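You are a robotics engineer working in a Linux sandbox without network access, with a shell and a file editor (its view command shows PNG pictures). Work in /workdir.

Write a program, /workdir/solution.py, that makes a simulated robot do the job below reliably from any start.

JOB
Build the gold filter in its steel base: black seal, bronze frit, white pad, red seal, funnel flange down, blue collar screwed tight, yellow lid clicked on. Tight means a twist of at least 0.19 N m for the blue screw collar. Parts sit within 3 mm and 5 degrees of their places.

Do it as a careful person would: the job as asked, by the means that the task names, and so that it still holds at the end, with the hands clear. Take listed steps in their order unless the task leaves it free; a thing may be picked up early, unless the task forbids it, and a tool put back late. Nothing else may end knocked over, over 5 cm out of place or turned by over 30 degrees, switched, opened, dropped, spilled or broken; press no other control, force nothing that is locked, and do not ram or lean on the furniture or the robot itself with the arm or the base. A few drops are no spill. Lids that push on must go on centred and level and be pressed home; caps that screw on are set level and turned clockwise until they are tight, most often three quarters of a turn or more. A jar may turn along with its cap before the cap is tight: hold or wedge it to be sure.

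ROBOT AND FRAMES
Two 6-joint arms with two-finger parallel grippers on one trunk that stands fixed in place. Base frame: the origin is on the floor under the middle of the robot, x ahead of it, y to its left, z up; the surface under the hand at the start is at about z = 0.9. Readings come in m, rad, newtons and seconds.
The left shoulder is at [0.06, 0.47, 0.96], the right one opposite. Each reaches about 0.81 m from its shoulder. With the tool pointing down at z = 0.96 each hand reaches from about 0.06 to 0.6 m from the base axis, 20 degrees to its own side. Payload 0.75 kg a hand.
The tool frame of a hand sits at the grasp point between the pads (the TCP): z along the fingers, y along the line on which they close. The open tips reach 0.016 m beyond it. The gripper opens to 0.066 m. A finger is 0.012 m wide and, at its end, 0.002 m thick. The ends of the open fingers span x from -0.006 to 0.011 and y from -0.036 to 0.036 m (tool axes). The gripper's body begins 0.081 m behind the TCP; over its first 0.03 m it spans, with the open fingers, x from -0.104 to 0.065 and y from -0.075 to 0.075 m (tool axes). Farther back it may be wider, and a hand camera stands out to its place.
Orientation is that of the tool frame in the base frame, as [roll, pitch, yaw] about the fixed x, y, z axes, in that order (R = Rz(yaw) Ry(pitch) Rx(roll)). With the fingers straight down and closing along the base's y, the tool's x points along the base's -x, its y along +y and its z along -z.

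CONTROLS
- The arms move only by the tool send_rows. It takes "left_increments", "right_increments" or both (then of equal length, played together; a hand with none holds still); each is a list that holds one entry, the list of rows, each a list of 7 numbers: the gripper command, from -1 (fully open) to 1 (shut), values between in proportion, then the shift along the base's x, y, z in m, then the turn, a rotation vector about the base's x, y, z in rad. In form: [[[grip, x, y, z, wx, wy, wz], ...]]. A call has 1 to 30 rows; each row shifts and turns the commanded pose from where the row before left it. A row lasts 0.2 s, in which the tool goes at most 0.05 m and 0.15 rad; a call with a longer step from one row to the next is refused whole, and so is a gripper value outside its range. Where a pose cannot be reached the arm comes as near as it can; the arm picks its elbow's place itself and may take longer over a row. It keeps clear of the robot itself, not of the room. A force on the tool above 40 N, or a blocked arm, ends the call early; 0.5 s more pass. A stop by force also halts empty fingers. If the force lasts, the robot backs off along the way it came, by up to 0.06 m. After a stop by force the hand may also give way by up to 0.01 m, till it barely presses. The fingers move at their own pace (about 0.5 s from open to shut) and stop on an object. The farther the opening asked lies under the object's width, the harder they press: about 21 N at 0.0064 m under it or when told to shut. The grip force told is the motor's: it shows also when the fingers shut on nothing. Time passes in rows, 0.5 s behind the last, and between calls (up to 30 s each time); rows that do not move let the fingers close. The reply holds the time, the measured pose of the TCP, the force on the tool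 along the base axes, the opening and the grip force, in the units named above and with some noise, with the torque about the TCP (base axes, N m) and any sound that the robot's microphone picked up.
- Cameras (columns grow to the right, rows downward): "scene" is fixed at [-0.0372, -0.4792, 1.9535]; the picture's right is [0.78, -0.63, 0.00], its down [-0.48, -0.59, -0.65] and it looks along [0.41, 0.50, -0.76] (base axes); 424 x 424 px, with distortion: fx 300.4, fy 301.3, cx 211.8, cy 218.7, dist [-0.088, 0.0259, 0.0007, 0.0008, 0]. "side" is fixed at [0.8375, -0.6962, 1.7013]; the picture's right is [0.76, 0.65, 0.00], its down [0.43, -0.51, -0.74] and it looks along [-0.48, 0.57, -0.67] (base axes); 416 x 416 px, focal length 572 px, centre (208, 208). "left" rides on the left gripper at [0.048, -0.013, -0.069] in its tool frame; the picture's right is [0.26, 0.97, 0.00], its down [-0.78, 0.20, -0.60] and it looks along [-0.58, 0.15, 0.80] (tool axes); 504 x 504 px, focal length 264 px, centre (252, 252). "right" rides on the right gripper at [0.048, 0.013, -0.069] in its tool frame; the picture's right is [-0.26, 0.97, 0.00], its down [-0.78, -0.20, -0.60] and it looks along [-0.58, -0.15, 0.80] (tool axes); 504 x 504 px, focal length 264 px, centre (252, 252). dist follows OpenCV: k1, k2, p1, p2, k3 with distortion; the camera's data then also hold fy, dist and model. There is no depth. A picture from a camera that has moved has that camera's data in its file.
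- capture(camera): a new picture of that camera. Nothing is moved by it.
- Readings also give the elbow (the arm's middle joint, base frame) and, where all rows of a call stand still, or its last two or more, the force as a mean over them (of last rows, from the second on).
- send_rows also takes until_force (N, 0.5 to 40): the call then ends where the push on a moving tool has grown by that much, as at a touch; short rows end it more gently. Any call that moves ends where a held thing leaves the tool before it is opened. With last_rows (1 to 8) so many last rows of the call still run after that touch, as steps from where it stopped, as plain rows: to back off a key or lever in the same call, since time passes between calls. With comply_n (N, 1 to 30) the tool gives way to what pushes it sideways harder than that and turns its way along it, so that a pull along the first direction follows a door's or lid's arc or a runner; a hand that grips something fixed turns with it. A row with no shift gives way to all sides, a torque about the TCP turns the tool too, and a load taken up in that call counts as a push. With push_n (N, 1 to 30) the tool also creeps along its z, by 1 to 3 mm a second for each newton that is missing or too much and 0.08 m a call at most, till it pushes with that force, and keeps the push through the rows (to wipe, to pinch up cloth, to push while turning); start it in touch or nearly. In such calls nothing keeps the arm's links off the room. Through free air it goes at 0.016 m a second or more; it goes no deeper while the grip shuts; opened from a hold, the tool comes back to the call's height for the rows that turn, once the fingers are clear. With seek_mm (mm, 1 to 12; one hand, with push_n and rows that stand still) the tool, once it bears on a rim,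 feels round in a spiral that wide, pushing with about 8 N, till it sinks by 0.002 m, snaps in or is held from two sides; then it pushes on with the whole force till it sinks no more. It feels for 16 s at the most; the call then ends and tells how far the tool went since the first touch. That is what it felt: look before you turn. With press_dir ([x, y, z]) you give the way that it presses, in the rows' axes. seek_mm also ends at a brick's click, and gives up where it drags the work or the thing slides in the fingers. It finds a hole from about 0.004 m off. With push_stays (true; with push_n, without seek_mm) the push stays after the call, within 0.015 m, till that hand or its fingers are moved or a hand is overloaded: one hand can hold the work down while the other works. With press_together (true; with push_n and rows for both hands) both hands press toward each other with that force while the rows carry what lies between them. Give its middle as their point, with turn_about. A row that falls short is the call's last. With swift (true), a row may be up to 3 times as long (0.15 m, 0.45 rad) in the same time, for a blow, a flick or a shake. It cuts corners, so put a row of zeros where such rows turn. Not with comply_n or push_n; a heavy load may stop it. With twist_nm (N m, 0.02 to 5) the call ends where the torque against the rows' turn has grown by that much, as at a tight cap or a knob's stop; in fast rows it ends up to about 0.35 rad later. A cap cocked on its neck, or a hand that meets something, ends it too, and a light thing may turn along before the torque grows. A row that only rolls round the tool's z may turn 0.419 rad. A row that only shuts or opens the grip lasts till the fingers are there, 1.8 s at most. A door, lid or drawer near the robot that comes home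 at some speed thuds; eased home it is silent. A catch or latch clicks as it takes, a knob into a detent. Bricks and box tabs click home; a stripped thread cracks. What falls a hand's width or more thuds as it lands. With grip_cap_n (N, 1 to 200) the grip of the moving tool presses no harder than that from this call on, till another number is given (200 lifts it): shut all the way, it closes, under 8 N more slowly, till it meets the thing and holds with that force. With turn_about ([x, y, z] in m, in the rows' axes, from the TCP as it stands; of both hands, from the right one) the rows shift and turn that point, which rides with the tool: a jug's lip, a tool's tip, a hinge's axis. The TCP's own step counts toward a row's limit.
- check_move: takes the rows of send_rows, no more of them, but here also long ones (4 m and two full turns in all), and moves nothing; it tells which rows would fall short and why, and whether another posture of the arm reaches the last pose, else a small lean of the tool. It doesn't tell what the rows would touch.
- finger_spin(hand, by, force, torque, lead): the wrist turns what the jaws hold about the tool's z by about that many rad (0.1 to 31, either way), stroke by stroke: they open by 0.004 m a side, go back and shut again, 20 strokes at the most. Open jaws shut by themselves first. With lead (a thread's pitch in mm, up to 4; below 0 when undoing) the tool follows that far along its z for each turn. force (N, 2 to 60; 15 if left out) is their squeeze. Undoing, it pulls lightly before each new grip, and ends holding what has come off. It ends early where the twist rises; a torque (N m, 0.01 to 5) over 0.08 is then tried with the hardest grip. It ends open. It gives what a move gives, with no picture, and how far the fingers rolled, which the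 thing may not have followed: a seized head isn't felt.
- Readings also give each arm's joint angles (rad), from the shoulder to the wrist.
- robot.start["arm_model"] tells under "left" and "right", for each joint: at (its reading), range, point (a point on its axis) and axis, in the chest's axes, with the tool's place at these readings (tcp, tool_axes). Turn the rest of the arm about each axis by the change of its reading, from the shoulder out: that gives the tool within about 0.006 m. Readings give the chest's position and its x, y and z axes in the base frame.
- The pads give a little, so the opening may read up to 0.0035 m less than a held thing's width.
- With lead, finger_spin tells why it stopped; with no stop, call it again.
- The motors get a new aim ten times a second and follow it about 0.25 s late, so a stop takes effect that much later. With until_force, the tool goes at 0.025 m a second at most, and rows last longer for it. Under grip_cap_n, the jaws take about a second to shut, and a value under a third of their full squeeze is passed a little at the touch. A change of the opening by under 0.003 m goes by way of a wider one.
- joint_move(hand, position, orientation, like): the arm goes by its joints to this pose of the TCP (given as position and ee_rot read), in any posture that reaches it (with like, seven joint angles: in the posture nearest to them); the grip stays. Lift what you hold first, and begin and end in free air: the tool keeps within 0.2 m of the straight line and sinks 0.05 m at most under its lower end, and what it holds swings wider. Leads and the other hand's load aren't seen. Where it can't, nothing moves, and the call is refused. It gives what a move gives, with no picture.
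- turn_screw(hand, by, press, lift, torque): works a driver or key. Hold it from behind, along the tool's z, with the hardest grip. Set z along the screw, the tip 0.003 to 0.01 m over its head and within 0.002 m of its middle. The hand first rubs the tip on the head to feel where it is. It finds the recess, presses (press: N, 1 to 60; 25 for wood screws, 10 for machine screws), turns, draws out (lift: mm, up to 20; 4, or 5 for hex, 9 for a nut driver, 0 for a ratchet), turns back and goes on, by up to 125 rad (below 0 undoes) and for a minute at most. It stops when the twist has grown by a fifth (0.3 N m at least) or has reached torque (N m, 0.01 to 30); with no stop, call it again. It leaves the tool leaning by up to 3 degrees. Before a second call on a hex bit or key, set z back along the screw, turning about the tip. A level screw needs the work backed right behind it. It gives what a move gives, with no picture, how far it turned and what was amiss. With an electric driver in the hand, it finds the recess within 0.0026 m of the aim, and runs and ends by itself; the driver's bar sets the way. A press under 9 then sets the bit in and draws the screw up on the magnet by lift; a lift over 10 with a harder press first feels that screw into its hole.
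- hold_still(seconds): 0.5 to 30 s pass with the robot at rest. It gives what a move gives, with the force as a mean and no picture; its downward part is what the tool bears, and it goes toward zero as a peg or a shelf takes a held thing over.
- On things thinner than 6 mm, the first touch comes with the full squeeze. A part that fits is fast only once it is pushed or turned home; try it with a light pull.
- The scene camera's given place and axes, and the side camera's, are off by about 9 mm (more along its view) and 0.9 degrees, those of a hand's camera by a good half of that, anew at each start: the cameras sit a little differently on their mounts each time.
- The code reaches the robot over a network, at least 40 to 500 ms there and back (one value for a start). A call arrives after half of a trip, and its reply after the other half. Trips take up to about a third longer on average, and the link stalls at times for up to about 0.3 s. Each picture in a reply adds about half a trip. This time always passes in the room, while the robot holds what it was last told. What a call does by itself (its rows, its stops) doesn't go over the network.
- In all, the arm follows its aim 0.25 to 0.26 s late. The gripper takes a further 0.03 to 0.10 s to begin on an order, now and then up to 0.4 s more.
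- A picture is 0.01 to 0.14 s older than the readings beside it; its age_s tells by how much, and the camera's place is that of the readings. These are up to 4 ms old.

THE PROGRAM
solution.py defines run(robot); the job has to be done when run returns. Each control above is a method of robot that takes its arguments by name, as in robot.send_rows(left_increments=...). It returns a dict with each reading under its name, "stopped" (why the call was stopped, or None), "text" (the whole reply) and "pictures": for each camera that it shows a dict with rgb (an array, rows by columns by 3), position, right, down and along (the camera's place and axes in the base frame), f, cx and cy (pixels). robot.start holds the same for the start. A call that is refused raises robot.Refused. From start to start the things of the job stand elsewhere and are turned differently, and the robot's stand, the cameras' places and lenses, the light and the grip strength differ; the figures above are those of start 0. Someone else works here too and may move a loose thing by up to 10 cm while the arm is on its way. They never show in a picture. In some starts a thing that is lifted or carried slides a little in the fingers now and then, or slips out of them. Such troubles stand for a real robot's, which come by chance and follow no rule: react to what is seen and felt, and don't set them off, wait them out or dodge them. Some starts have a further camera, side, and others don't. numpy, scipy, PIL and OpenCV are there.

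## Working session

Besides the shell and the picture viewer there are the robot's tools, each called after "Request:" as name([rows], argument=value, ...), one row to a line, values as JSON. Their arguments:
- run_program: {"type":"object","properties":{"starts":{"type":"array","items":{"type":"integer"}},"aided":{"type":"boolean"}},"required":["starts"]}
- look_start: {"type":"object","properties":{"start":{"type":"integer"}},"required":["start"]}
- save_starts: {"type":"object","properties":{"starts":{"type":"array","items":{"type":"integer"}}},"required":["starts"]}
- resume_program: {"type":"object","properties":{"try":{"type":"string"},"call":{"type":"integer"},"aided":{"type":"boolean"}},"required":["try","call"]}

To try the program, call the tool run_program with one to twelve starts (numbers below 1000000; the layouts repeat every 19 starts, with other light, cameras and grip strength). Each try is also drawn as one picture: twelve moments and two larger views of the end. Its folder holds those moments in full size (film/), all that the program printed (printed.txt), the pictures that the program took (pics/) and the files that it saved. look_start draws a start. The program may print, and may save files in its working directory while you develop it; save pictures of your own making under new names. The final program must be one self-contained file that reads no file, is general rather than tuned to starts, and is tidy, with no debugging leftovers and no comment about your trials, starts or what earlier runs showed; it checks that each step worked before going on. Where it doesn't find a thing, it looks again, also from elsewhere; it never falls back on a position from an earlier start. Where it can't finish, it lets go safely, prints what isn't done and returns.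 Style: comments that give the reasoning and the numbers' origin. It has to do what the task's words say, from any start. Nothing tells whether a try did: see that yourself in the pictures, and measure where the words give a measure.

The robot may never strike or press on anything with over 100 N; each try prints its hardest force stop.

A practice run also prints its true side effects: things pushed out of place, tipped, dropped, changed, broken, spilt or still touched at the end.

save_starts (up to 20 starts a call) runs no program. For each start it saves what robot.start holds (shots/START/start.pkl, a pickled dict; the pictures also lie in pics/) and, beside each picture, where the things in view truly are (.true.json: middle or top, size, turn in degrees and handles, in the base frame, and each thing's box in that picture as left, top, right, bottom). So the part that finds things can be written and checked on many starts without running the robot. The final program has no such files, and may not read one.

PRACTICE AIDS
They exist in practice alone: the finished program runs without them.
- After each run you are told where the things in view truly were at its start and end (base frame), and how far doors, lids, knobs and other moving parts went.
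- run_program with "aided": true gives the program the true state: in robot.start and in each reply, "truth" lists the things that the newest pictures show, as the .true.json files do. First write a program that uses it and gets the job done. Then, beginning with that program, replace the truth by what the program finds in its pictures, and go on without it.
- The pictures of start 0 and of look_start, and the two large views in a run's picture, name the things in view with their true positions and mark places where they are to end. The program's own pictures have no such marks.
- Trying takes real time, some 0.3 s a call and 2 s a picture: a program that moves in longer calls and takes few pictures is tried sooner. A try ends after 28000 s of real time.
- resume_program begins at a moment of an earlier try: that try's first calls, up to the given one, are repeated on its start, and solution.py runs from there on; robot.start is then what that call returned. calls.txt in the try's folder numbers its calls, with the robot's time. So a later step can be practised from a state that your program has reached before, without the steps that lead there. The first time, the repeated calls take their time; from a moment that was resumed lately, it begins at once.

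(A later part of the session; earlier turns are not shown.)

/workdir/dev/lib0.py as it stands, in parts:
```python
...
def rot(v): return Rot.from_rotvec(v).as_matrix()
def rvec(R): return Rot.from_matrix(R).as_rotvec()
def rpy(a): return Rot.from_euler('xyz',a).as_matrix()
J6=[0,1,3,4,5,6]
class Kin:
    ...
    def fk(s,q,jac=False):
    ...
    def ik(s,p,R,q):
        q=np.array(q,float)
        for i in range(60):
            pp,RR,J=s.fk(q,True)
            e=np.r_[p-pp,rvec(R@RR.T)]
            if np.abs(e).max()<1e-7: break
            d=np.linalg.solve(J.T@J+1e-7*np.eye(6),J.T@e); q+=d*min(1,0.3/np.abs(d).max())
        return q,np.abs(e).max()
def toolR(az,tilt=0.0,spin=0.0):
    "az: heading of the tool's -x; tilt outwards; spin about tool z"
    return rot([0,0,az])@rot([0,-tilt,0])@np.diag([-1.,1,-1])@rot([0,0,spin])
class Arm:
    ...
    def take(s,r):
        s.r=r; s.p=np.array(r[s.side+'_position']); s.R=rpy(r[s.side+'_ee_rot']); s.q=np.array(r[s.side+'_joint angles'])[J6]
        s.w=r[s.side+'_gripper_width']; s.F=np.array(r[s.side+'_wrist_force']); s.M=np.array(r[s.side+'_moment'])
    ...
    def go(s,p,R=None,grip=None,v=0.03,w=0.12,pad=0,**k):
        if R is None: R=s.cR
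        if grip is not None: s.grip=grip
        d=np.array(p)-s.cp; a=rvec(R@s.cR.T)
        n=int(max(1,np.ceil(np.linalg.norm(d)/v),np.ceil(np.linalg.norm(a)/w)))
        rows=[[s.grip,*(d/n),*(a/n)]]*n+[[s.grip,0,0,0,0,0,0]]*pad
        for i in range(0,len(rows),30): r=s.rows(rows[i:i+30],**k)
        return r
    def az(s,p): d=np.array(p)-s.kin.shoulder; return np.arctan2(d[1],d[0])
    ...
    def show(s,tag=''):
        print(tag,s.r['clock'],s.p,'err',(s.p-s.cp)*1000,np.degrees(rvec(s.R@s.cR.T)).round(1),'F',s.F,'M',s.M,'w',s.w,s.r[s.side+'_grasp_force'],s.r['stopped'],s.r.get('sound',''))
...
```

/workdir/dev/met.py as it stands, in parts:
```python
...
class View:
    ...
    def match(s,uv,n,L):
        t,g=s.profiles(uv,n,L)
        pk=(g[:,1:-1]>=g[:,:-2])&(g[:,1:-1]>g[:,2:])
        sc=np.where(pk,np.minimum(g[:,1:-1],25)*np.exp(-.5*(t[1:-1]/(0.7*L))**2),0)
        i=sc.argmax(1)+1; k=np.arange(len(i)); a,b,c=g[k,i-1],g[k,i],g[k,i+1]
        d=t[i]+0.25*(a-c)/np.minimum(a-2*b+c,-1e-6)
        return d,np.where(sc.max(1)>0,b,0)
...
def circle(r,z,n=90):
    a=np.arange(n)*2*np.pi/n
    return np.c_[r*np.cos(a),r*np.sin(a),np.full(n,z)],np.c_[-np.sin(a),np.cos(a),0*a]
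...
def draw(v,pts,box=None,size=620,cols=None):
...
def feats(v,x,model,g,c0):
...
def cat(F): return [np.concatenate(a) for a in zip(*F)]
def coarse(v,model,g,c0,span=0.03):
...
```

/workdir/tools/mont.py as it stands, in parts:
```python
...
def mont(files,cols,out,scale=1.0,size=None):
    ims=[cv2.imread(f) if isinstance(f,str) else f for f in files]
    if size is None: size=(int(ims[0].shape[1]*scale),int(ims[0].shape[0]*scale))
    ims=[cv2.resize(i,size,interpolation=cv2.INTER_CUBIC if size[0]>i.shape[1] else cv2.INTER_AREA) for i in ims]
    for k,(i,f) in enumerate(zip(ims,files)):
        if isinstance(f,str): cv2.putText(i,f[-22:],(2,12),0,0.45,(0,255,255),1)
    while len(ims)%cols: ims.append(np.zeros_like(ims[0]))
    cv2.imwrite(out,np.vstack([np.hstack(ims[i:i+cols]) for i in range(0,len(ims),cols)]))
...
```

View /workdir/view/a.png

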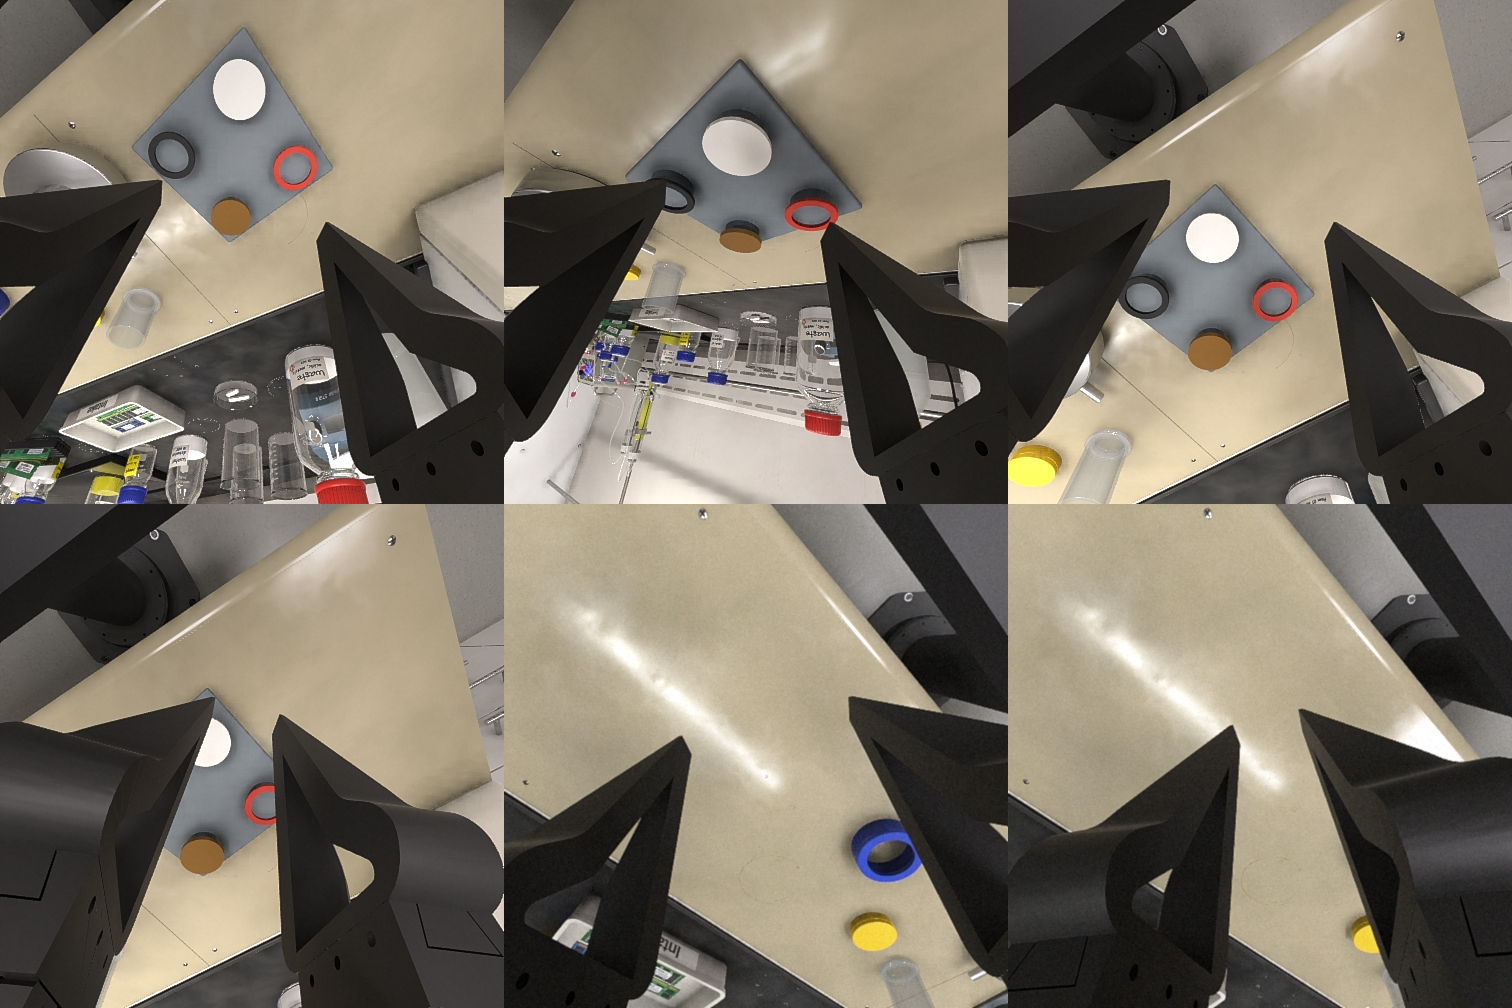

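```bash
cd /workdir; cat > dev/fing.py <<'E'
import sys; sys.path[:0]=['/workdir/dev','/workdir/tools']
from met import *; from mont import mont
def nominal(side):
    s=1 if side=='right' else -1
    al=np.array([-0.577,-0.153*s,0.8023]); ri=np.array([-0.2565*s,0.9665,0]); al/=np.linalg.norm(al); ri-=al*(al@ri); ri/=np.linalg.norm(ri)
    return np.array([0.048,0.0126*s,-0.0694]),np.c_[ri,np.cross(al,ri),al]
G=dict(a=.006,b=.006,t=.002,cx=-.012,cy=0.,dx=.016,dy=.018,ex=.016,ey=0.,zb=0.016,za=0.016)
def fpts(x,g,side,w):
    p0,R0=nominal(side); p=p0+x[:3]; R=rot(x[3:])@R0; out=[]
    for s in (1,-1):
        f=lambda X,Y,Z:np.array([X,s*(w/2+Y),Z])
        A=f(g['a'],0,g['za']);A2=f(g['a'],g['t'],.016);B=f(-g['b'],0,g['zb']);C=f(g['cx'],g['cy'],-.02);D=f(g['dx'],g['dy'],-.02);E=f(g['ex'],g['ey'],-.02)
        inner=s*p[1]<w/2-0.002; outer=s*p[1]>w/2+0.004
        for P,Q,n,ok in [(A,B,8,inner),(B,C,30,inner),(A2,D,30,True),(A,A2,2,True),(A,E,30,outer)]:
            t=np.linspace(0,1,n+2)[1:-1,None]; X=(P+(Q-P)*t-p)@R; uv=X[:,:2]/X[:,2:]*263.7+251.5
            d=uv[-1]-uv[0]; d/=np.linalg.norm(d)
            out.append((uv,np.tile([d[1],-d[0]],(n,1)),ok&(uv.min(1)>3)&(uv.max(1)<500)))
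    return out
def fit(sets,X,g,free,Ls):
    for L in Ls:
        A=[];B=[];nv=len(sets)
        for i,(side,vs) in enumerate(sets):
          for v,w in vs:
            x=X[i]; uv,n,ok=cat(fpts(x,g,side,w)); d,s=v.match(uv,n,L); ok&=s>25
            J=np.zeros((len(uv),6*nv+len(free)))
            for k in range(6):
                e=np.zeros(6);e[k]=1e-6; J[:,6*i+k]=((cat(fpts(x+e,g,side,w))[0]-uv)*n).sum(1)/1e-6
            for k,nm in enumerate(free):
                h=dict(g);h[nm]+=1e-6; J[:,6*nv+k]=((cat(fpts(x,h,side,w))[0]-uv)*n).sum(1)/1e-6
            A.append(J[ok]);B.append(d[ok])
        A=np.vstack(A);B=np.concatenate(B); dx=np.zeros(A.shape[1])
        pr=np.r_[np.tile([1/.004]*3+[1/.005]*3,nv),[1/.003]*len(free)]**2
        cur=np.r_[np.concatenate(X),np.zeros(len(free))]
        for it in range(5):
            w=1/(1+((B-A@dx)/(L/3))**2)/(0.5*L)**2
            dx=np.linalg.solve(A.T@(A*w[:,None])+np.diag(pr),A.T@(w*B)-pr*cur)
        for i in range(nv): X[i]+=dx[6*i:6*i+6]
        for k,nm in enumerate(free): g[nm]+=dx[6*nv+k]
    print('res',np.median(abs(B-A@dx)),len(B),{k:round(float(x)*1000,2) for k,x in g.items()})
if __name__=='__main__':
    sets=[]
    for run in ('004_start3','004_start8'):
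        log=[e for e in pickle.load(open(f'runs/{run}/log.pkl','rb')) if e['kind']=='pic' and e['tag']=='finger']
        for side in ('left','right'):
            sets.append((side,[(View(e['pic']),e['r'][side+'_gripper_width']) for e in log if e['side']==side][:5]))
    X=[np.zeros(6) for s in sets]; g=dict(G)
    fit(sets,X,g,['cx','dx','dy'],(30,30,25,20,15,15,10,10,8,8,6))
    fit(sets,X,g,['cx','cy','dx','dy','ex','t','a','zb'],(6,6,4,4,3,3,2,2,2,1.5,1.5))
    for x in X: print(x[:3]*1000,np.degrees(x[3:]))
    ims=[]
    for i,k in [(0,0),(1,0),(1,2),(2,1),(2,4),(3,3)]:
        side,vs=sets[i]; v,w=vs[k]; ims.append(draw(v,[u[ok] for u,n,ok in fpts(X[i],g,side,w)],box=(252,250,270),size=500))
    mont(ims,3,'view/a.png'); pickle.dump((X,g),open('/tmp/fing.pkl','wb'))
E
time python3 dev/fing.py
```

```text
res 0.4070503771255254 2573 {'a': 6.0, 'b': 6.0, 't': 2.0, 'cx': -8.3, 'cy': 0.0, 'dx': 13.28, 'dy': 17.25, 'ex': 16.0, 'ey': 0.0, 'zb': 16.0, 'za': 16.0}
res 0.12042789881830357 2523 {'a': 3.82, 'b': 6.0, 't': 1.71, 'cx': -18.85, 'cy': 3.55, 'dx': 10.92, 'dy': 17.75, 'ex': 2.27, 'ey': 0.0, 'zb': 15.69, 'za': 16.0}
[ 1.1846  2.5696 -9.3565] [ 0.362  -0.2203 -0.3012]
[ 4.0395 -1.4775 -4.9753] [ 0.3523 -0.2464 -0.1345]
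[-8.835  -3.2602  5.7783] [-0.0096  0.2499  0.1149]
[-7.1606  0.5087  1.0399] [-0.3158  0.1061  0.329 ]
real	0m2.758s
user	0m5.002s
sys	0m0.088s
```

View /workdir/view/a.png

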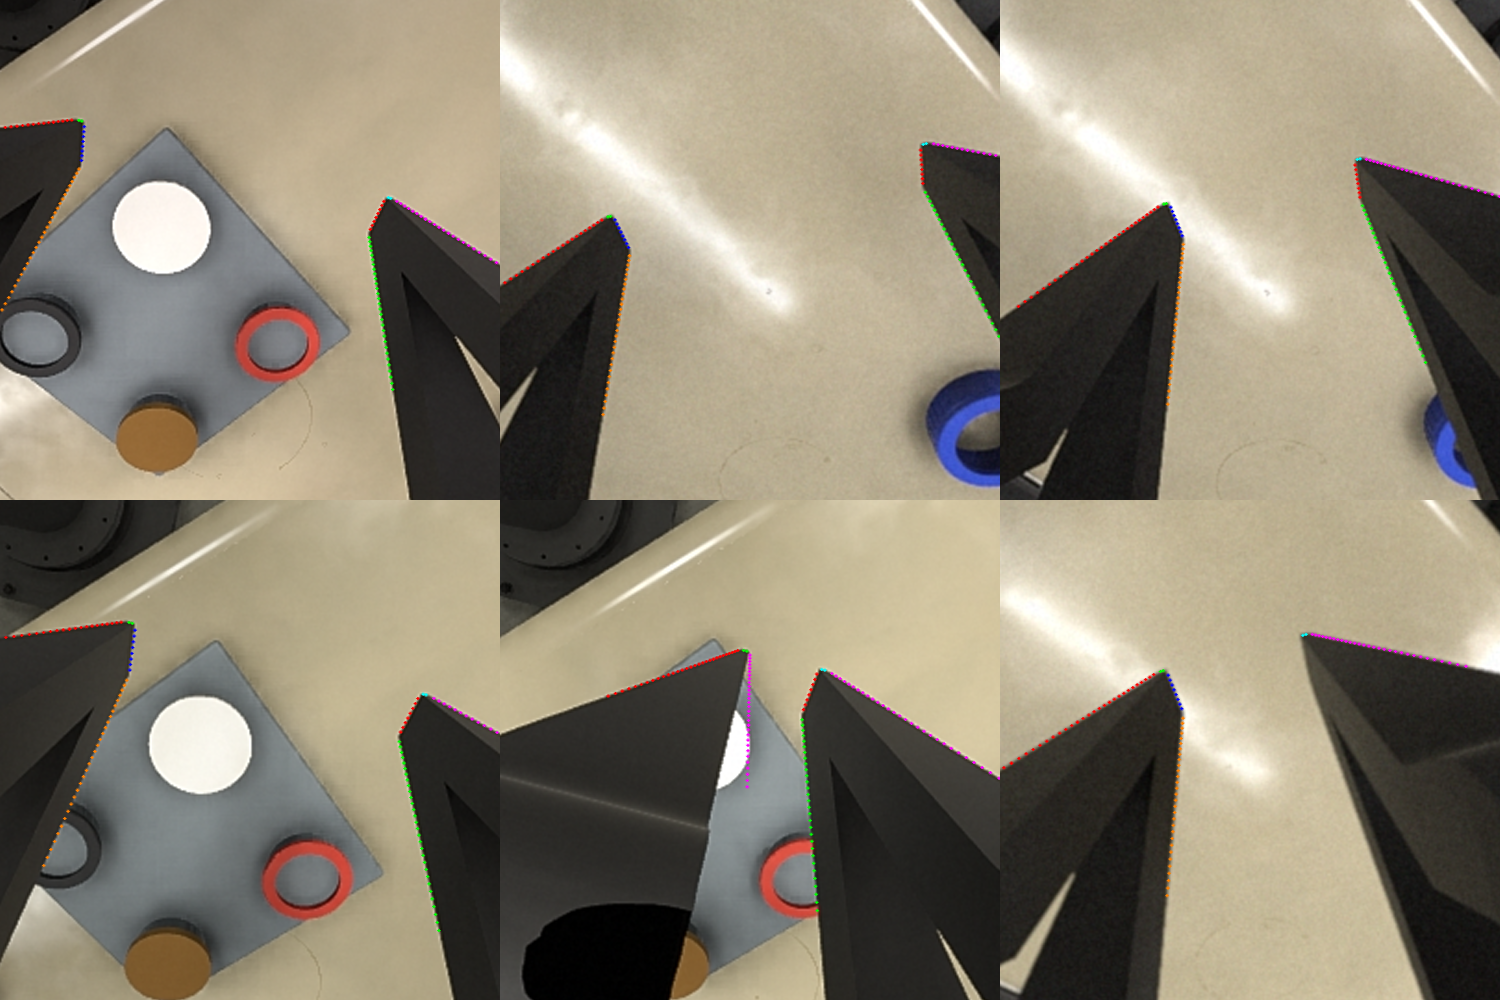

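```bash
cd /workdir; cat > /tmp/a.py <<'E'
import sys; sys.path[:0]=['/workdir/dev','/workdir/tools']
from fing import *
X0,g=pickle.load(open('/tmp/fing.pkl','rb'))
out=[]
import io,contextlib
for s in range(19):
    st=pickle.load(open(f'shots/{s}/start.pkl','rb'))
    for side in ('left','right'):
        X=[np.array([-.003,0,-.001,0,0,0])]
        with contextlib.redirect_stdout(io.StringIO()) as b: fit([(side,[(View(st['pictures'][side]),st[side+'_gripper_width'])])],X,dict(g),[],(20,20,15,10,8,6,4,3,2,2,1.5))
        p0,R0=nominal(side); out.append(np.r_[X[0][:3]*1000,np.degrees(X[0][3:]),R0.T@X[0][:3]*1000,float(b.getvalue().split()[1])])
out=np.array(out); print(out[:12].round(2)); 
for k in (0,1): print(out[k::2].mean(0).round(2),out[k::2].std(0).round(2))
print(out[:,-1].max())
E
python3 /tmp/a.py
cat > /tmp/b.py <<'E'
import sys; sys.path[:0]=['/workdir/dev','/workdir/tools']
from fing import *
import io,contextlib
names=["black seal","bronze frit","white filter pad","red seal"]
def mk(T):
    c=np.mean([T[n]['centre'][:2] for n in names],0)
    P=np.array([T[n]['centre'][:2] for n in names])-c
    Q=np.array([[1,-1],[1,1],[-1,-1],[-1,1]])*0.036
    a=np.angle(np.sum((P[:,0]+1j*P[:,1])*np.conj(Q[:,0]+1j*Q[:,1]))); return np.r_[c,0.9],a,np.abs(P[:,0]+1j*P[:,1]).mean()/2**.5*2
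g=dict(r=.0185,ri=.0135,h0=.003,h1=.004,h2=.002,h3=.003,s=.036)
res={}
for run,st in (('004_start3',3),('004_start8',8)):
    log=[e for e in pickle.load(open(f'runs/{run}/log.pkl','rb')) if e['kind']=='pic' and e['tag'] in('post','step')]
    T={t['name']:t for t in log[0]['truth']}; c0,a,sp=mk(T); print(c0,np.degrees(a),sp)
    def model(g,eye):
        F=[]
        for k,qq in enumerate([[1,-1],[1,1],[-1,-1],[-1,1]]):
            o=rot([0,0,a])@np.r_[np.array(qq)*g['s'],0]; z=.015+g[f'h{k}']; e=eye-o
            P,Tn=circle(g['r'],z,40); near=(P[:,:2]*(e[:2]-P[:,:2])).sum(1)>0
            if k!=2: P[near,2]=.015
            F.append((P+o,Tn))
            if k in (0,3):
                P,Tn=circle(g['ri'],z,32); far=(P[:,:2]*(e[:2]-P[:,:2])).sum(1)<0; P[far,2]=.015; F.append((P+o,Tn))
        return F,[]
    import met
    V=[View(e['pic']) for e in log]; X=[]
    for v,e in zip(V,log):
        x=coarse(v,model,g,c0) if e['tag']=='post' else X[-1]
        for rep in range(2):
          for L in (8,6,4,3,2,1.5):
            uv,n,ok=cat(feats(v,x,model,g,c0)); d,w=v.match(uv,n,L); ok&=w>10
            J=np.stack([((cat(feats(v,x+np.eye(6)[k]*1e-6,model,g,c0))[0]-uv)*n).sum(1)/1e-6 for k in range(6)],1)[ok]; B=d[ok]; dx=np.zeros(6)
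            pr=np.array([1/.03]*3+[1/.1]*3)**2
            for it in range(5):
                w=1/(1+((B-J@dx)/(L/4))**2)/0.5**2; dx=np.linalg.solve(J.T@(J*w[:,None])+np.diag(pr),J.T@(w*B)-pr*x)
            x=x+dx
        X.append(x); Ro=rot(x[3:]); pc=Ro.T@(v.p-c0-x[:3])+c0; Rc=Ro.T@v.R; e['pc']=pc; e['Rc']=Rc
        if e['tag']=='post': print(e['side'],np.array(e['r'][e['side']+'_joint angles'])[J6],'dp',((pc-v.p)*1000).round(1),'dR',np.degrees(rvec(Rc@v.R.T)).round(2),'in tool',np.degrees(rpy(e['r'][e['side']+'_ee_rot']).T@rvec(Rc@v.R.T)).round(2),np.median(abs(B-J@dx)).round(2))
        e['pic']=dict(e['pic'],rgb=None)
    res[st]=log
pickle.dump(res,open('/tmp/poses.pkl','wb'))
E
python3 /tmp/b.py
```

```text
[[ -3.66  -2.17  -8.24   0.1   -0.12  -0.05  -3.04   7.31  -4.83   0.06]
 [ -5.26   4.61   1.84   0.16   0.14   0.02   5.81   2.03   3.81   0.09]
 [ -2.26  -1.05  -2.21   0.23   0.04  -0.15  -1.6    2.85  -0.63   0.06]
 [ -2.56  -0.6   -2.19  -0.01   0.32   0.17   0.07   3.41  -0.19   0.08]
 [ -6.71  -0.92  -7.3    0.24  -0.1    0.32  -2.61   9.37  -2.13   0.11]
 [ -0.7    4.1   -3.87   0.01   0.15   0.07   4.14   2.01  -3.33   0.06]
 [  1.05   2.28  -9.2    0.23  -0.19  -0.37   2.47   5.15  -7.64   0.06]
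 [  3.97  -1.44  -5.11   0.37  -0.19  -0.12  -2.41   0.27  -6.17   0.08]
 [ -3.47  -1.06  -8.17  -0.03   0.11   0.1   -1.92   7.35  -4.72   0.07]
 [  0.85  -1.37   7.32  -0.41   0.08   0.52  -1.55  -4.75   5.59   0.05]
 [ -2.76   2.62 -10.51   0.05  -0.34  -0.06   1.82   8.95  -6.44   0.07]
 [ -8.85  -0.88   7.74  -0.16   0.15   0.27   1.41   2.43  11.45   0.09]]
[-4.16 -1.01 -3.44  0.04  0.07 -0.09 -2.04  5.07 -0.51  0.08] [3.05 2.63 4.8  0.16 0.24 0.19 2.59 2.42 5.17 0.02]
[-5.02  0.97  1.6   0.    0.07  0.12  2.23  2.74  4.03  0.08] [4.39 3.12 4.05 0.23 0.25 0.23 3.12 2.68 5.34 0.01]
0.1115383263076799
[0.3925 0.1225 0.9   ] -80.40686573726965 0.07200694410957877
left [0.799 0.4   1.023 0.016 1.733 0.   ] dp [-5.2  7.2  8. ] dR [ 0.97 -1.44  1.8 ] in tool [-1.69 -0.33 -1.82] 0.13
left [ 0.799  0.681  0.738  0.017  1.993 -0.007] dp [-3.2  2.5 10.5] dR [ 1.82 -1.78  1.85] in tool [-1.95  0.05 -2.47] 0.14
left [ 0.799  0.096  1.665  0.019  1.141 -0.016] dp [-2.9  7.1  6. ] dR [ 1.18 -0.47  0.95] in tool [-1.34  0.52 -0.66] 0.2
left [ 0.796 -0.089  2.019  0.042  0.712 -0.044] dp [-3.7  8.2  2.6] dR [ 0.67 -0.04  0.29] in tool [-0.57  0.45 -0.03] 0.2
left [0.836 0.319 1.283 0.009 1.539 0.522] dp [-4.2  3.1  7.8] dR [ 1.56 -1.07  1.43] in tool [-1.81 -0.54 -1.43] 0.21
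left [ 0.773  0.323  1.278  0.023  1.557 -0.435] dp [-0.   5.9  9.6] dR [ 1.63 -0.59  1.51] in tool [-1.12  1.27 -1.55] 0.21
left [ 0.962  0.227  1.457 -0.213  1.323  0.986] dp [-5.8  2.7  6.3] dR [ 0.68 -1.44  1.28] in tool [-1.   -1.42 -1.08] 0.23
left [ 0.801  0.248  1.424  0.016  1.388 -0.009] dp [-2.4  5.8  8. ] dR [ 1.46 -0.68  1.27] in tool [-1.6   0.56 -1.15] 0.19
right [ 1.049  0.485  1.091  0.024  1.148 -0.012] dp [ -1.7 -12.    5.1] dR [-0.29 -0.48  0.87] in tool [ 0.16  0.03 -1.03] 0.21
right [ 1.052  0.658  0.808  0.019  1.339 -0.01 ] dp [ -1.8 -11.9   5.7] dR [-0.24 -0.5   0.91] in tool [ 0.22 -0.02 -1.05] 0.16
[0.3782 0.1397 0.9   ] -84.01185162422449 0.07189314987818346
left [0.798 0.316 1.15  0.014 1.689 0.   ] dp [-1.1 -0.  -4.1] dR [-1.12  1.18  2.15] in tool [ 1.65 -0.   -2.13] 0.16
left [ 0.794  0.555  0.958  0.016  1.89  -0.007] dp [-0.8 -1.2 -3.7] dR [-0.27  0.91  2.15] in tool [ 1.37  0.41 -1.86] 0.17
left [ 0.796  0.028  1.747  0.019  1.133 -0.012] dp [ -1.5   8.5 -10.8] dR [-5.53 -0.77 -1.04] in tool [ 3.45 -4.5   0.32] 0.49
left [ 0.794 -0.168  2.1    0.04   0.703 -0.044] dp [ 2.9 -5.6 -2.5] dR [-1.22  2.41  2.42] in tool [ 1.08  0.72 -3.38] 0.28
left [0.834 0.237 1.4   0.007 1.503 0.524] dp [ 4.6 -1.7 -3.1] dR [-0.76  1.81  2.33] in tool [ 1.28  1.47 -2.34] 0.24
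left [ 0.77   0.248  1.386  0.017  1.524 -0.431] dp [-1.5 -1.8 -4.2] dR [-0.66  1.76  2.37] in tool [ 1.9  -0.03 -2.36] 0.23
left [ 0.967  0.15   1.564 -0.216  1.293  1.   ] dp [ 8.6 -0.2 -2.1] dR [-1.14  1.99  2.62] in tool [ 0.47  1.99 -2.81] 0.24
left [0.799 0.782 0.538 0.016 2.175 0.003] dp [-1.1  0.8 -3.2] dR [-0.26  0.73  1.79] in tool [ 1.28  0.3  -1.44] 0.17
left [ 0.799  0.194  1.522  0.016  1.361 -0.007] dp [-4.4  7.  -8.9] dR [-4.15 -1.11 -1.24] in tool [ 2.16 -3.74  1.16] 0.48
right [ 1.08   0.524  1.025  0.017  1.178 -0.01 ] dp [0.9 0.6 4.6] dR [ 3.18  3.78 -1.23] in tool [-3.92 -1.08  3.07] 0.33
right [ 1.08   0.709  0.717  0.017  1.379 -0.01 ] dp [1.9 0.  5.1] dR [ 3.06  3.93 -0.66] in tool [-4.4  -0.93  2.24] 0.25
```

```bash
cd /workdir; cat > /tmp/a.py <<'E'
import sys; sys.path[:0]=['/workdir/dev','/workdir/tools']
from met import *
res=pickle.load(open('/tmp/poses.pkl','rb'))
st=pickle.load(open('shots/3/start.pkl','rb')); k=Kin(st,'left')
log=[e for e in res[3] if e['side']=='left'][7:]
q0=None
for e in log:
    r=e['r']; q=np.array(r['left_joint angles'])[J6]; qc,_=k.ik(e['cp'],e['cR'],q)
    v=e['pic']; Rv=Rot.from_matrix(np.c_[v['right'],v['down'],v['along']]).as_matrix()
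    Rt=rpy(r['left_ee_rot']); pt=np.array(r['left_position'])
    # position of the rest's middle in read-camera terms: changes only if the camera moves unlike its reading
    c=np.array([0.3925,0.1225,0.915]); est=v['position']+Rv@(e['Rc'].T@(c-e['pc']))
    if q0 is None: q0=q;qc0=qc;est0=est;w0=rvec(e['Rc']@Rv.T)
    print('cmd',((qc-qc0)*1000).round(0).astype(int),'q',((q-q0)*1000).round(0).astype(int),'est',((est-est0)*1000).round(1),'dR',np.degrees(rvec(e['Rc']@Rv.T)-w0).round(1),'F',r['left_wrist_force'])
E
python3 /tmp/a.py
```

```text
cmd [0 0 0 0 0 0] q [0 0 0 0 0 0] est [0. 0. 0.] dR [0. 0. 0.] F [-2.7, 3.3, -1.4]
cmd [-1 -3  3 -3 -3  3] q [-2  0 -2  1  1 -3] est [-0.1 -0.1  0.2] dR [-0.1 -0.   0. ] F [-3.7, 3.8, -2.6]
cmd [-2 -6  6 -6 -6  6] q [-2  0 -3 -4  1  2] est [-0.  -0.1 -0. ] dR [-0.1  0.  -0. ] F [-2.6, 2.5, -0.7]
cmd [-4 -9  9 -9 -9  9] q [-5  0 -3 -4  1 -1] est [-0.1  0.2 -0.1] dR [ 0.  0. -0.] F [-2.3, 2.0, -1.5]
cmd [ -5 -12  12 -12 -12  12] q [-5  2 -5 -7  1  6] est [0.  0.1 0.1] dR [-0.  0. -0.] F [-0.1, 0.4, 0.0]
cmd [ -6 -15  15 -15 -15  15] q [-5  0 -5 -7  1  6] est [-0.   0.1  0. ] dR [-0.  0.  0.] F [-1.2, -0.4, -0.4]
cmd [ -7 -18  18 -18 -18  18] q [-9  0 -5 -7 -4  7] est [0.  0.2 0.1] dR [-0.2  0.1 -0. ] F [2.6, -3.4, 1.7]
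cmd [ -8 -21  21 -21 -21  21] q [ -9   0  -3 -13  -4  12] est [ 0.3 -0.   0.1] dR [-0.   0.1 -0. ] F [2.2, -1.2, 0.1]
cmd [-10 -24  24 -24 -24  24] q [ -9   0  11 -19 -18  18] est [ 0.2  0.3 -0.1] dR [-0.  0. -0.] F [4.7, -5.1, 1.6]
cmd [-11 -27  27 -27 -27  27] q [-10  -2  11 -19 -18  18] est [ 0.1  0.3 -0.2] dR [-0.1  0.  -0.1] F [2.3, -3.2, 0.7]
cmd [-12 -30  30 -30 -30  30] q [-10  -2  11 -26 -18  23] est [-0.   0.7  0. ] dR [-0.1  0.  -0.1] F [2.4, -2.3, -0.1]
cmd [-13 -33  33 -33 -33  33] q [-12  -5  12 -26 -25  25] est [0.2 0.6 0.1] dR [-0.1  0.  -0.1] F [4.4, -4.7, 1.5]
cmd [-12 -30  30 -30 -30  30] q [-12  -5  14 -28 -25  25] est [0.2 0.6 0.1] dR [-0.1  0.1 -0.1] F [1.6, -1.2, -1.0]
cmd [-11 -27  27 -27 -27  27] q [-12  -7  14 -23 -25  25] est [ 0.6  0.3 -0. ] dR [-0.2  0.1 -0. ] F [2.1, -2.5, -0.1]
cmd [-10 -24  24 -24 -24  24] q [-12  -7  11 -23 -11  19] est [ 0.2  0.3 -0. ] dR [-0.1  0.  -0. ] F [-2.3, 2.4, -2.8]
cmd [ -8 -21  21 -21 -21  21] q [-12  -7   9 -23 -11  19] est [0.2 0.3 0.1] dR [-0.1 -0.  -0. ] F [-0.7, 1.0, -1.9]
cmd [ -7 -18  18 -18 -18  18] q [-10  -7   9 -19 -11  14] est [0.1 0.4 0.2] dR [-0.   0.1 -0.1] F [-2.0, 2.6, -1.6]
cmd [ -6 -15  15 -15 -15  15] q [ -9  -7   9 -19 -11  14] est [ 0.1  0.2 -0.1] dR [-0.   0.1 -0. ] F [-1.4, 1.5, -1.5]
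cmd [ -5 -12  12 -12 -12  12] q [ -9  -4  -2 -13  -2   7] est [-0.   0.1 -0. ] dR [-0.1  0.1 -0. ] F [-3.3, 3.7, -2.1]
cmd [-4 -9  9 -9 -9  9] q [ -9  -4  -2 -11   0   7] est [ 0.   0.1 -0. ] dR [-0.1  0.  -0. ] F [-2.2, 2.3, -0.7]
cmd [-2 -6  6 -6 -6  6] q [-7 -2 -3 -6  1  2] est [ 0.   0.2 -0. ] dR [-0.   0.1 -0. ] F [-4.3, 3.8, -2.6]
cmd [-1 -3  3 -3 -3  3] q [-7  0 -5 -4  1  2] est [ 0.1  0.1 -0. ] dR [-0.   0.1 -0. ] F [-3.4, 2.8, -0.7]
cmd [0 0 0 0 0 0] q [-7  2 -7  3  3 -3] est [-0.1 -0.   0.1] dR [ 0.  0. -0.] F [-1.8, 3.4, -1.7]
cmd [-1 -3  3 -3 -3  3] q [-7  2 -7  3  3 -3] est [-0.1  0.   0.2] dR [ 0. -0. -0.] F [-2.3, 3.0, -2.1]
cmd [-2 -6  6 -6 -6  6] q [-7  2 -9  0  3 -3] est [-0.2 -0.1  0.1] dR [-0.  0. -0.] F [0.3, 0.3, 0.1]
cmd [-4 -9  9 -9 -9  9] q [-7  2 -9  0  3 -3] est [-0.2 -0.2  0.2] dR [-0.  0. -0.] F [-1.9, 0.8, 0.4]
cmd [ -5 -12  12 -12 -12  12] q [-7  2 -9 -6  3  4] est [ 0.1  0.3 -0. ] dR [-0.1  0.1 -0. ] F [0.2, 0.7, 0.2]
cmd [ -6 -15  15 -15 -15  15] q [-7  2 -9 -6  3  4] est [0.1 0.3 0.1] dR [-0.1  0.  -0. ] F [1.2, -1.8, 0.8]
cmd [ -7 -18  18 -18 -18  18] q [-7  2 -9 -9  1  9] est [0.3 0.1 0. ] dR [-0.1  0.  -0. ] F [1.8, -1.7, 0.3]
cmd [ -8 -21  21 -21 -21  21] q [-10   2  -7  -9  -4  11] est [0.2 0.1 0.1] dR [-0.1  0.1 -0. ] F [1.0, -1.0, -0.2]
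cmd [-10 -24  24 -24 -24  24] q [-10   2   0 -19 -11  18] est [0.3 0.3 0.1] dR [-0.1  0.  -0. ] F [4.2, -4.9, 1.9]
cmd [-11 -27  27 -27 -27  27] q [-12   2   0 -19 -11  18] est [ 0.1  0.2 -0.1] dR [-0.1  0.1 -0. ] F [2.3, -3.2, -0.9]
cmd [-12 -30  30 -30 -30  30] q [-12   0   4 -26 -13  25] est [ 0.3  0.4 -0.1] dR [-0.1  0.  -0. ] F [4.5, -5.4, 0.9]
cmd [-13 -33  33 -33 -33  33] q [-12   0   4 -26 -14  25] est [ 0.2  0.3 -0. ] dR [-0.1  0.  -0. ] F [3.8, -4.4, 1.1]
cmd [-12 -30  30 -30 -30  30] q [-12  -2   5 -26 -14  25] est [ 0.3  0.4 -0.1] dR [-0.1  0.1 -0. ] F [3.7, -3.5, 0.3]
cmd [-11 -27  27 -27 -27  27] q [-12  -2   5 -26 -14  25] est [ 0.3  0.4 -0.1] dR [-0.1  0.  -0. ] F [2.8, -3.6, 0.8]
cmd [-10 -24  24 -24 -24  24] q [-12  -2   5 -21 -14  18] est [ 0.3  0.3 -0. ] dR [-0.1  0.1 -0.1] F [1.6, -1.8, -0.3]
cmd [ -8 -21  21 -21 -21  21] q [-12  -2   5 -21 -14  18] est [0.3 0.3 0. ] dR [-0.1  0.1 -0. ] F [1.3, -1.6, 1.1]
cmd [ -7 -18  18 -18 -18  18] q [-10  -2   7 -18 -14  14] est [0.  0.1 0.1] dR [-0.1  0.  -0. ] F [1.4, -2.7, 0.3]
cmd [ -6 -15  15 -15 -15  15] q [-10  -2   7 -18 -13  11] est [-0.2  0.2 -0. ] dR [-0.1  0.1 -0. ] F [-1.1, 1.4, -1.6]
cmd [ -5 -12  12 -12 -12  12] q [ -7  -2   5 -18 -11  11] est [ 0.3  0.4 -0.1] dR [-0.1  0.1 -0. ] F [-2.7, 2.4, -0.2]
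cmd [-4 -9  9 -9 -9  9] q [ -7  -2   2 -11  -4   4] est [-0.   0.1  0. ] dR [-0.1  0.  -0. ] F [-2.5, 3.7, -0.5]
cmd [-2 -6  6 -6 -6  6] q [ -3  -2   0 -11  -2   4] est [ 0.   0.2 -0.1] dR [-0.1  0.  -0. ] F [-3.5, 2.9, -2.6]
cmd [-1 -3  3 -3 -3  3] q [-3  0 -2 -4  0 -1] est [-0.1 -0.  -0.2] dR [-0.1  0.  -0. ] F [-3.7, 3.1, -1.5]
cmd [0 0 0 0 0 0] q [-2  0 -3 -4  0 -1] est [-0.1 -0.1  0. ] dR [-0.1  0.   0. ] F [-3.1, 3.2, -0.7]
```

```bash
cd /workdir; cat > solution.py <<'E'
import sys; sys.path.insert(0,'/workdir/dev')
from lib0 import *
def run(robot):
    log=[]
    R=Arm(robot,'right',log); L=Arm(robot,'left',log)
    try:
        R.go([0.25,-0.36,1.15],toolR(R.az([0.25,-0.36,1.15])))
        p=np.array([0.36,0.02,1.0])
        r=robot.joint_move(hand='left',position=(p+[0,0,0.05]).tolist(),orientation=Rot.from_matrix(toolR(L.az(p),0.3)).as_euler('xyz').tolist())
        L.take(r); L.cp=p+[0,0,0.05]; L.cR=toolR(L.az(p),0.3); L.show('jm'); print(r['clock'])
        L.go(p,pad=2)
        qc,_=L.kin.ik(L.cp,L.cR,L.q); print('dq',(L.q-qc)*1000)
        for j,st,n in [(3,.001,20),(4,.001,30),(0,.001,16),(1,.002,25),(2,.002,25)]:
            q0=L.q.copy(); out=[]; c=0
            for sg in (-1,1,-1):
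                for i in range(n):
                    qc[j]+=sg*st; c+=sg*st; pp,Rr=L.kin.fk(qc); L.go(pp,Rr); out.append(L.q-q0)
                o=np.round(np.array(out[-n:])/0.001534).astype(int)
                print('joint',j,'dir',sg,'cmd end ticks',round(c/0.001534,1),' '.join(map(str,o[:,j])),' others',o[-1])
    finally:
        pickle.dump(log,open('log.pkl','wb'))
E
```

```text
(no output)
```

Request:
run_program(starts=[3])

```text
start 3: the program ran to its end; ended at 312 s after 351 calls; force stops 0; side effects: none; picture: runs/005_start3/film.png
truly, at the start (base frame, m): steel filter base middle [0.363, -0.023, 0.93], turned -86.0 degrees; black seal middle [0.363, 0.081, 0.916], turned -80.0 degrees; bronze frit middle [0.434, 0.093, 0.917], turned -80.0 degrees; white filter pad middle [0.351, 0.152, 0.916], turned -80.0 degrees; red seal middle [0.422, 0.164, 0.916], turned -80.0 degrees; clear filter funnel middle [0.482, -0.066, 0.93], turned 169.0 degrees; blue screw collar middle [0.382, -0.23, 0.91], turned -92.0 degrees; yellow funnel lid middle [0.461, -0.144, 0.906], turned -65.0 degrees; disc rest middle [0.392, 0.122, 0.907], turned -80.0 degrees; hood light switch middle [0.509, 0.3, 1.3], turned to 14.0 degrees (shut -14.0, open 14.0); waste bottle cap middle [0.715, 0.065, 1.064], turned -90.0 degrees
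truly, at the end (base frame, m): steel filter base middle [0.363, -0.023, 0.93], turned -86.0 degrees; black seal middle [0.363, 0.081, 0.916], turned -80.0 degrees; bronze frit middle [0.434, 0.093, 0.917], turned -80.0 degrees; white filter pad middle [0.351, 0.152, 0.916], turned -80.0 degrees; red seal middle [0.422, 0.164, 0.916], turned -80.0 degrees; clear filter funnel middle [0.482, -0.066, 0.93], turned 169.0 degrees; blue screw collar middle [0.382, -0.23, 0.91], turned -92.0 degrees; yellow funnel lid middle [0.461, -0.144, 0.906], turned -65.0 degrees; disc rest middle [0.392, 0.122, 0.907], turned -80.0 degrees; waste bottle cap middle [0.715, 0.065, 1.064], turned -90.0 degrees; waste bottle middle [0.715, 0.065, 0.986], turned -90.0 degrees; short stir bar middle [0.724, -0.085, 0.908], turned -82.0 degrees; glass dish middle [0.735, -0.085, 0.907], turned -90.0 degrees; wash bottle middle [0.726, 0.175, 1.005], turned -30.0 degrees; long stir bar middle [0.746, -0.085, 0.908], turned -102.0 degrees; hood light switch middle [0.509, 0.3, 1.3], turned to 14.0 degrees (shut -14.0, open 14.0)
truly, parts that move: hood light switch turns from -14 (shut) to 14 (open) degrees: 14 at the start, 14 to 14 on the way, 14 at the end
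jm 4.0 [0.3574 0.0223 1.0406] err [-2.6  2.3 -9.4] [1.5 1.  0.3] F [-3.5  6.  -1.6] M [0.12 0.04 0.03] w 0.066 0.2 None 
4.0
dq [ 1.21   18.9076 -5.0921 -1.9085 11.7246  7.8848]
joint 3 dir -1 cmd end ticks -13.0 0 0 0 1 -5 -5 -3 -3 -3 -3 -3 -8 -9 -9 -9 -9 -9 -9 -9 -9  others [-1  0  7 -9 -7 -3]
joint 3 dir 1 cmd end ticks 0.0 -9 -9 -9 -9 -9 -9 -9 -9 -9 -9 -5 -5 -5 -5 -5 -5 -5 -3 -3 -3  others [-1  0  5 -3 -6 -3]
joint 3 dir -1 cmd end ticks -13.0 -3 -3 -3 -3 -3 -3 -3 -3 -3 -3 -3 -5 -7 -7 -7 -7 -7 -11 -11 -11  others [ -1  -1   9 -11 -10  -3]
joint 4 dir -1 cmd end ticks -19.6 1 1 3 3 3 3 3 3 3 3 -1 -2 -3 -3 -3 -3 -3 -2 -5 -5 -5 -5 -5 -5 -5 -5 -12 -12 -12 -12  others [  0   1  -8  -1 -12   1]
joint 4 dir 1 cmd end ticks 0.0 -12 -14 -14 -14 -12 -12 -12 -12 -12 -12 -12 -12 -12 -12 -2 -3 -3 -5 -5 -5 -2 -1 -1 -1 -2 -2 -2 1 1 1  others [ 0  1 -3  0  1  0]
joint 4 dir -1 cmd end ticks -19.6 1 3 3 3 3 3 3 3 3 3 3 -5 -5 -5 -5 -5 -5 -5 -3 -3 -3 -3 -3 -9 -10 -10 -10 -10 -10 -8  others [  0   3 -10   1  -8   0]
joint 0 dir -1 cmd end ticks -10.4 0 0 -3 -3 -3 -4 -4 -5 -5 -6 -6 -6 -8 -8 -8 -8  others [-8  0  1  0 -5  0]
joint 0 dir 1 cmd end ticks 0.0 -8 -8 -8 -8 -8 -8 -7 -7 -7 -6 -6 -5 -4 -4 -3 -3  others [-3  1  0  0 -3 -3]
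joint 0 dir -1 cmd end ticks -10.4 -3 -3 -3 -3 -3 -3 -3 -4 -5 -6 -6 -7 -8 -8 -9 -9  others [-9  0  1  0 -7 -3]
joint 1 dir -1 cmd end ticks -32.6 0 0 0 0 0 0 0 0 0 -1 -1 -4 -5 -5 -7 -9 -9 -12 -13 -13 -16 -16 -18 -20 -20  others [  0 -20   0  -3   3   4]
joint 1 dir 1 cmd end ticks 0.0 -20 -20 -21 -21 -21 -21 -21 -21 -21 -21 -21 -21 -21 -20 -20 -18 -18 -16 -13 -13 -13 -13 -8 -7 -7  others [-1 -7  2 -1  0  4]
joint 1 dir -1 cmd end ticks -32.6 -7 -7 -7 -7 -7 -7 -7 -7 -7 -7 -7 -7 -8 -8 -8 -8 -9 -9 -9 -15 -15 -16 -16 -18 -20  others [  0 -20   1  -3   2   4]
joint 2 dir -1 cmd end ticks -32.6 0 0 -3 -5 -6 -8 -8 -8 -10 -12 -12 -14 -15 -18 -18 -21 -23 -24 -24 -24 -25 -29 -30 -32 -33  others [  0  -6 -33  -2   3   0]
joint 2 dir 1 cmd end ticks 0.0 -33 -33 -33 -32 -31 -29 -27 -27 -24 -24 -22 -20 -18 -18 -16 -15 -14 -13 -12 -8 -8 -5 -4 -4 0  others [ 0 -9  0 -2 -3  0]
joint 2 dir -1 cmd end ticks -32.6 0 0 -3 -5 -6 -6 -6 -6 -7 -10 -14 -14 -15 -15 -15 -18 -21 -24 -24 -27 -27 -27 -27 -29 -31  others [  0 -12 -31  -3   3   0]
```

```bash
cd /workdir; cat > solution.py <<'E'
import sys; sys.path.insert(0,'/workdir/dev')
from lib0 import *
def run(robot):
    log=[]
    R=Arm(robot,'right',log); L=Arm(robot,'left',log)
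    rng=np.random.default_rng(0)
    def path(A,poses):
        rows=[];cp,cR=A.cp,A.cR
        for p,Rr in poses: rows.append([A.grip,*(p-cp),*rvec(Rr@cR.T)]); cp,cR=p,Rr
        return A.rows(rows)
    def dither(A,p,Rr,amp,n,hold):
        q,_=A.kin.ik(p,Rr,A.q); poses=[]
        for k in range(n): poses+=[A.kin.fk(q+amp*(1-k/n)*(-1)**k)]*hold
        return path(A,poses+[(p,Rr)]*2)
    try:
        R.go([0.25,-0.36,1.15],toolR(R.az([0.25,-0.36,1.15])))
        p=np.array([0.36,0.02,1.0]); Rt=toolR(L.az(p),0.3)
        r=robot.joint_move(hand='left',position=(p+[0,0,0.05]).tolist(),orientation=Rot.from_matrix(Rt).as_euler('xyz').tolist())
        L.take(r); L.cp=p+[0,0,0.05]; L.cR=Rt
        L.go(p,pad=2)
        qc,_=L.kin.ik(L.cp,L.cR,L.q)
        amp=np.array([.008,.022,-.016,.012,.012,.0])
        for name,a,n,h in [('none',0,0,1),('d10x1',amp,10,1),('d24x1',amp,24,1),('d10x2',amp,10,2),('d24x1 big',amp*1.6,24,1),('d12x2 big',amp*1.5,12,2)]:
            E=[];Q=[]
            for i in range(8):
                d=rng.normal(size=3); d*=0.025/np.linalg.norm(d)
                path(L,[(p+d,Rt)]*3+[(p+d/2,Rt),(p,Rt),(p,Rt)])
                if n: dither(L,p,Rt,a,n,h)
                E.append((L.p-p)*1000);Q.append((L.q-qc)*1000)
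            print(name,'mean',np.mean(E,0).round(1),'sd',np.std(E,0).round(2),'q mean',np.mean(Q,0).round(1),'sd',np.std(Q,0).round(1))
        for name in ('plain','dither'):
          for i in range(6):
            d=rng.normal(size=3); t=L.p+d*0.003/np.linalg.norm(d); out=[]
            for k in range(7):
                if name=='plain': L.go(L.cp+(t-L.p))
                else: dither(L,L.cp+(t-L.p)*(1 if k==0 else 0.7),Rt,amp,10,1)
                out.append((round(np.linalg.norm((t-L.p)[:2])*1000,1),round((t-L.p)[2]*1000,1)))
            print(name,' '.join('%.1f/%.1f'%o for o in out))
    finally:
        pickle.dump(log,open('log.pkl','wb'))
E
```

```text
(no output)
```

Request:
run_program(starts=[8], aided=true)

```text
start 8: the program ran to its end; ended at 449 s after 175 calls; force stops 0; side effects: none; picture: runs/006_start8/film.png
truly, at the start (base frame, m): steel filter base middle [0.359, -0.029, 0.93], turned 107.0 degrees; black seal middle [0.346, 0.1, 0.916], turned -84.0 degrees; bronze frit middle [0.418, 0.108, 0.917], turned -84.0 degrees; white filter pad middle [0.339, 0.172, 0.916], turned -84.0 degrees; red seal middle [0.41, 0.179, 0.916], turned -84.0 degrees; clear filter funnel middle [0.323, -0.151, 0.93], turned -70.0 degrees; blue screw collar middle [0.497, -0.009, 0.91], turned -102.0 degrees; yellow funnel lid middle [0.36, -0.275, 0.906], turned -141.0 degrees; disc rest middle [0.378, 0.14, 0.907], turned -84.0 degrees
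truly, at the end (base frame, m): steel filter base middle [0.359, -0.029, 0.93], turned 107.0 degrees; black seal middle [0.346, 0.1, 0.916], turned -84.0 degrees; bronze frit middle [0.418, 0.108, 0.917], turned -84.0 degrees; white filter pad middle [0.339, 0.172, 0.916], turned -84.0 degrees; red seal middle [0.41, 0.179, 0.916], turned -84.0 degrees; clear filter funnel middle [0.323, -0.151, 0.93], turned -70.0 degrees; blue screw collar middle [0.497, -0.009, 0.91], turned -102.0 degrees; yellow funnel lid middle [0.36, -0.275, 0.906], turned -141.0 degrees; disc rest middle [0.378, 0.14, 0.907], turned -84.0 degrees; waste bottle middle [0.715, 0.065, 0.986], turned -90.0 degrees; waste bottle cap middle [0.715, 0.065, 1.064], turned -90.0 degrees; short stir bar middle [0.724, -0.085, 0.908], turned -82.0 degrees; glass dish middle [0.735, -0.085, 0.907], turned -90.0 degrees; wash bottle middle [0.726, 0.175, 1.005], turned -30.0 degrees; long stir bar middle [0.746, -0.085, 0.908], turned -102.0 degrees; memory module middle [0.662, -0.295, 0.905], turned -85.0 degrees
none mean [ -1.2   1.2 -16.4] sd [0.93 1.85 5.27] q mean [ 0.4 23.4  9.8  1.4  0.7 -1.3] sd [ 1.3 15.7 11.   1.9  5.   2.9]
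d10x1 mean [ -1.1   1.  -14.2] sd [0.55 0.26 2.7 ] q mean [ 1.3 21.4  6.4 -2.9  3.7  2.4] sd [0.8 4.7 2.6 1.5 2.2 1.4]
d24x1 mean [ -1.4   1.5 -13.3] sd [0.52 0.55 2.08] q mean [ 1.1 15.1 15.2 -3.  -3.3  4.9] sd [0.9 4.2 3.9 1.5 3.2 1.5]
d10x2 mean [ -2.1   2.3 -12.9] sd [0.93 0.5  1.3 ] q mean [ 1.9 10.7 21.  -4.8 -5.1  9.1] sd [1.3 1.4 3.6 2.  2.7 1.5]
d24x1 big mean [ -2.3   1.8 -13. ] sd [0.48 0.37 1.16] q mean [ 2.9 11.6 19.9 -3.1 -5.4 11.1] sd [1.2 2.5 2.2 2.6 1.6 2.6]
d12x2 big mean [ -3.    2.4 -12.5] sd [0.35 0.66 1.86] q mean [ 3.3  7.6 23.9 -3.1 -6.4 11.2] sd [1.5 3.3 3.9 1.5 4.  2.4]
plain 0.5/-3.0 0.5/-1.8 0.1/0.1 0.2/0.4 0.2/0.4 0.2/0.5 0.2/0.4
plain 1.5/-1.1 0.8/-2.3 0.2/-1.7 1.2/-1.9 1.1/0.1 0.1/2.8 0.4/3.0
plain 0.8/-1.3 1.1/1.0 1.2/1.1 1.2/1.1 1.1/1.0 1.0/0.2 0.6/-3.0
plain 1.0/-2.8 1.4/-1.0 0.3/2.4 0.2/2.5 1.1/2.9 1.9/2.0 0.9/-4.7
plain 0.7/-3.2 1.2/-3.7 1.7/-1.3 0.4/2.7 0.7/3.7 1.8/2.1 0.4/-2.7
plain 3.0/-0.4 1.0/2.4 0.5/3.4 1.3/2.4 0.7/-2.0 0.6/-2.4 1.1/-2.1
dither 0.8/2.9 0.9/-0.4 0.9/-0.0 0.8/-1.5 0.6/2.2 1.2/0.9 1.1/-2.2
dither 0.2/2.1 0.2/0.4 0.1/0.0 0.7/-0.9 1.2/1.6 0.4/0.3 0.8/0.4
dither 2.1/-1.4 0.9/0.3 0.4/0.9 0.6/0.2 0.8/0.7 0.5/-0.7 0.5/-0.5
dither 0.3/3.7 1.1/0.2 0.5/-1.1 0.3/-0.3 0.4/-0.5 1.1/-2.1 1.3/2.4
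dither 0.6/-1.7 0.7/-0.1 0.2/-0.5 0.6/-0.7 0.4/0.2 1.0/-0.8 0.8/1.3
dither 0.4/-5.5 0.8/2.1 1.0/-0.2 0.2/1.5 0.4/0.1 0.1/-0.2 0.2/-0.3
```

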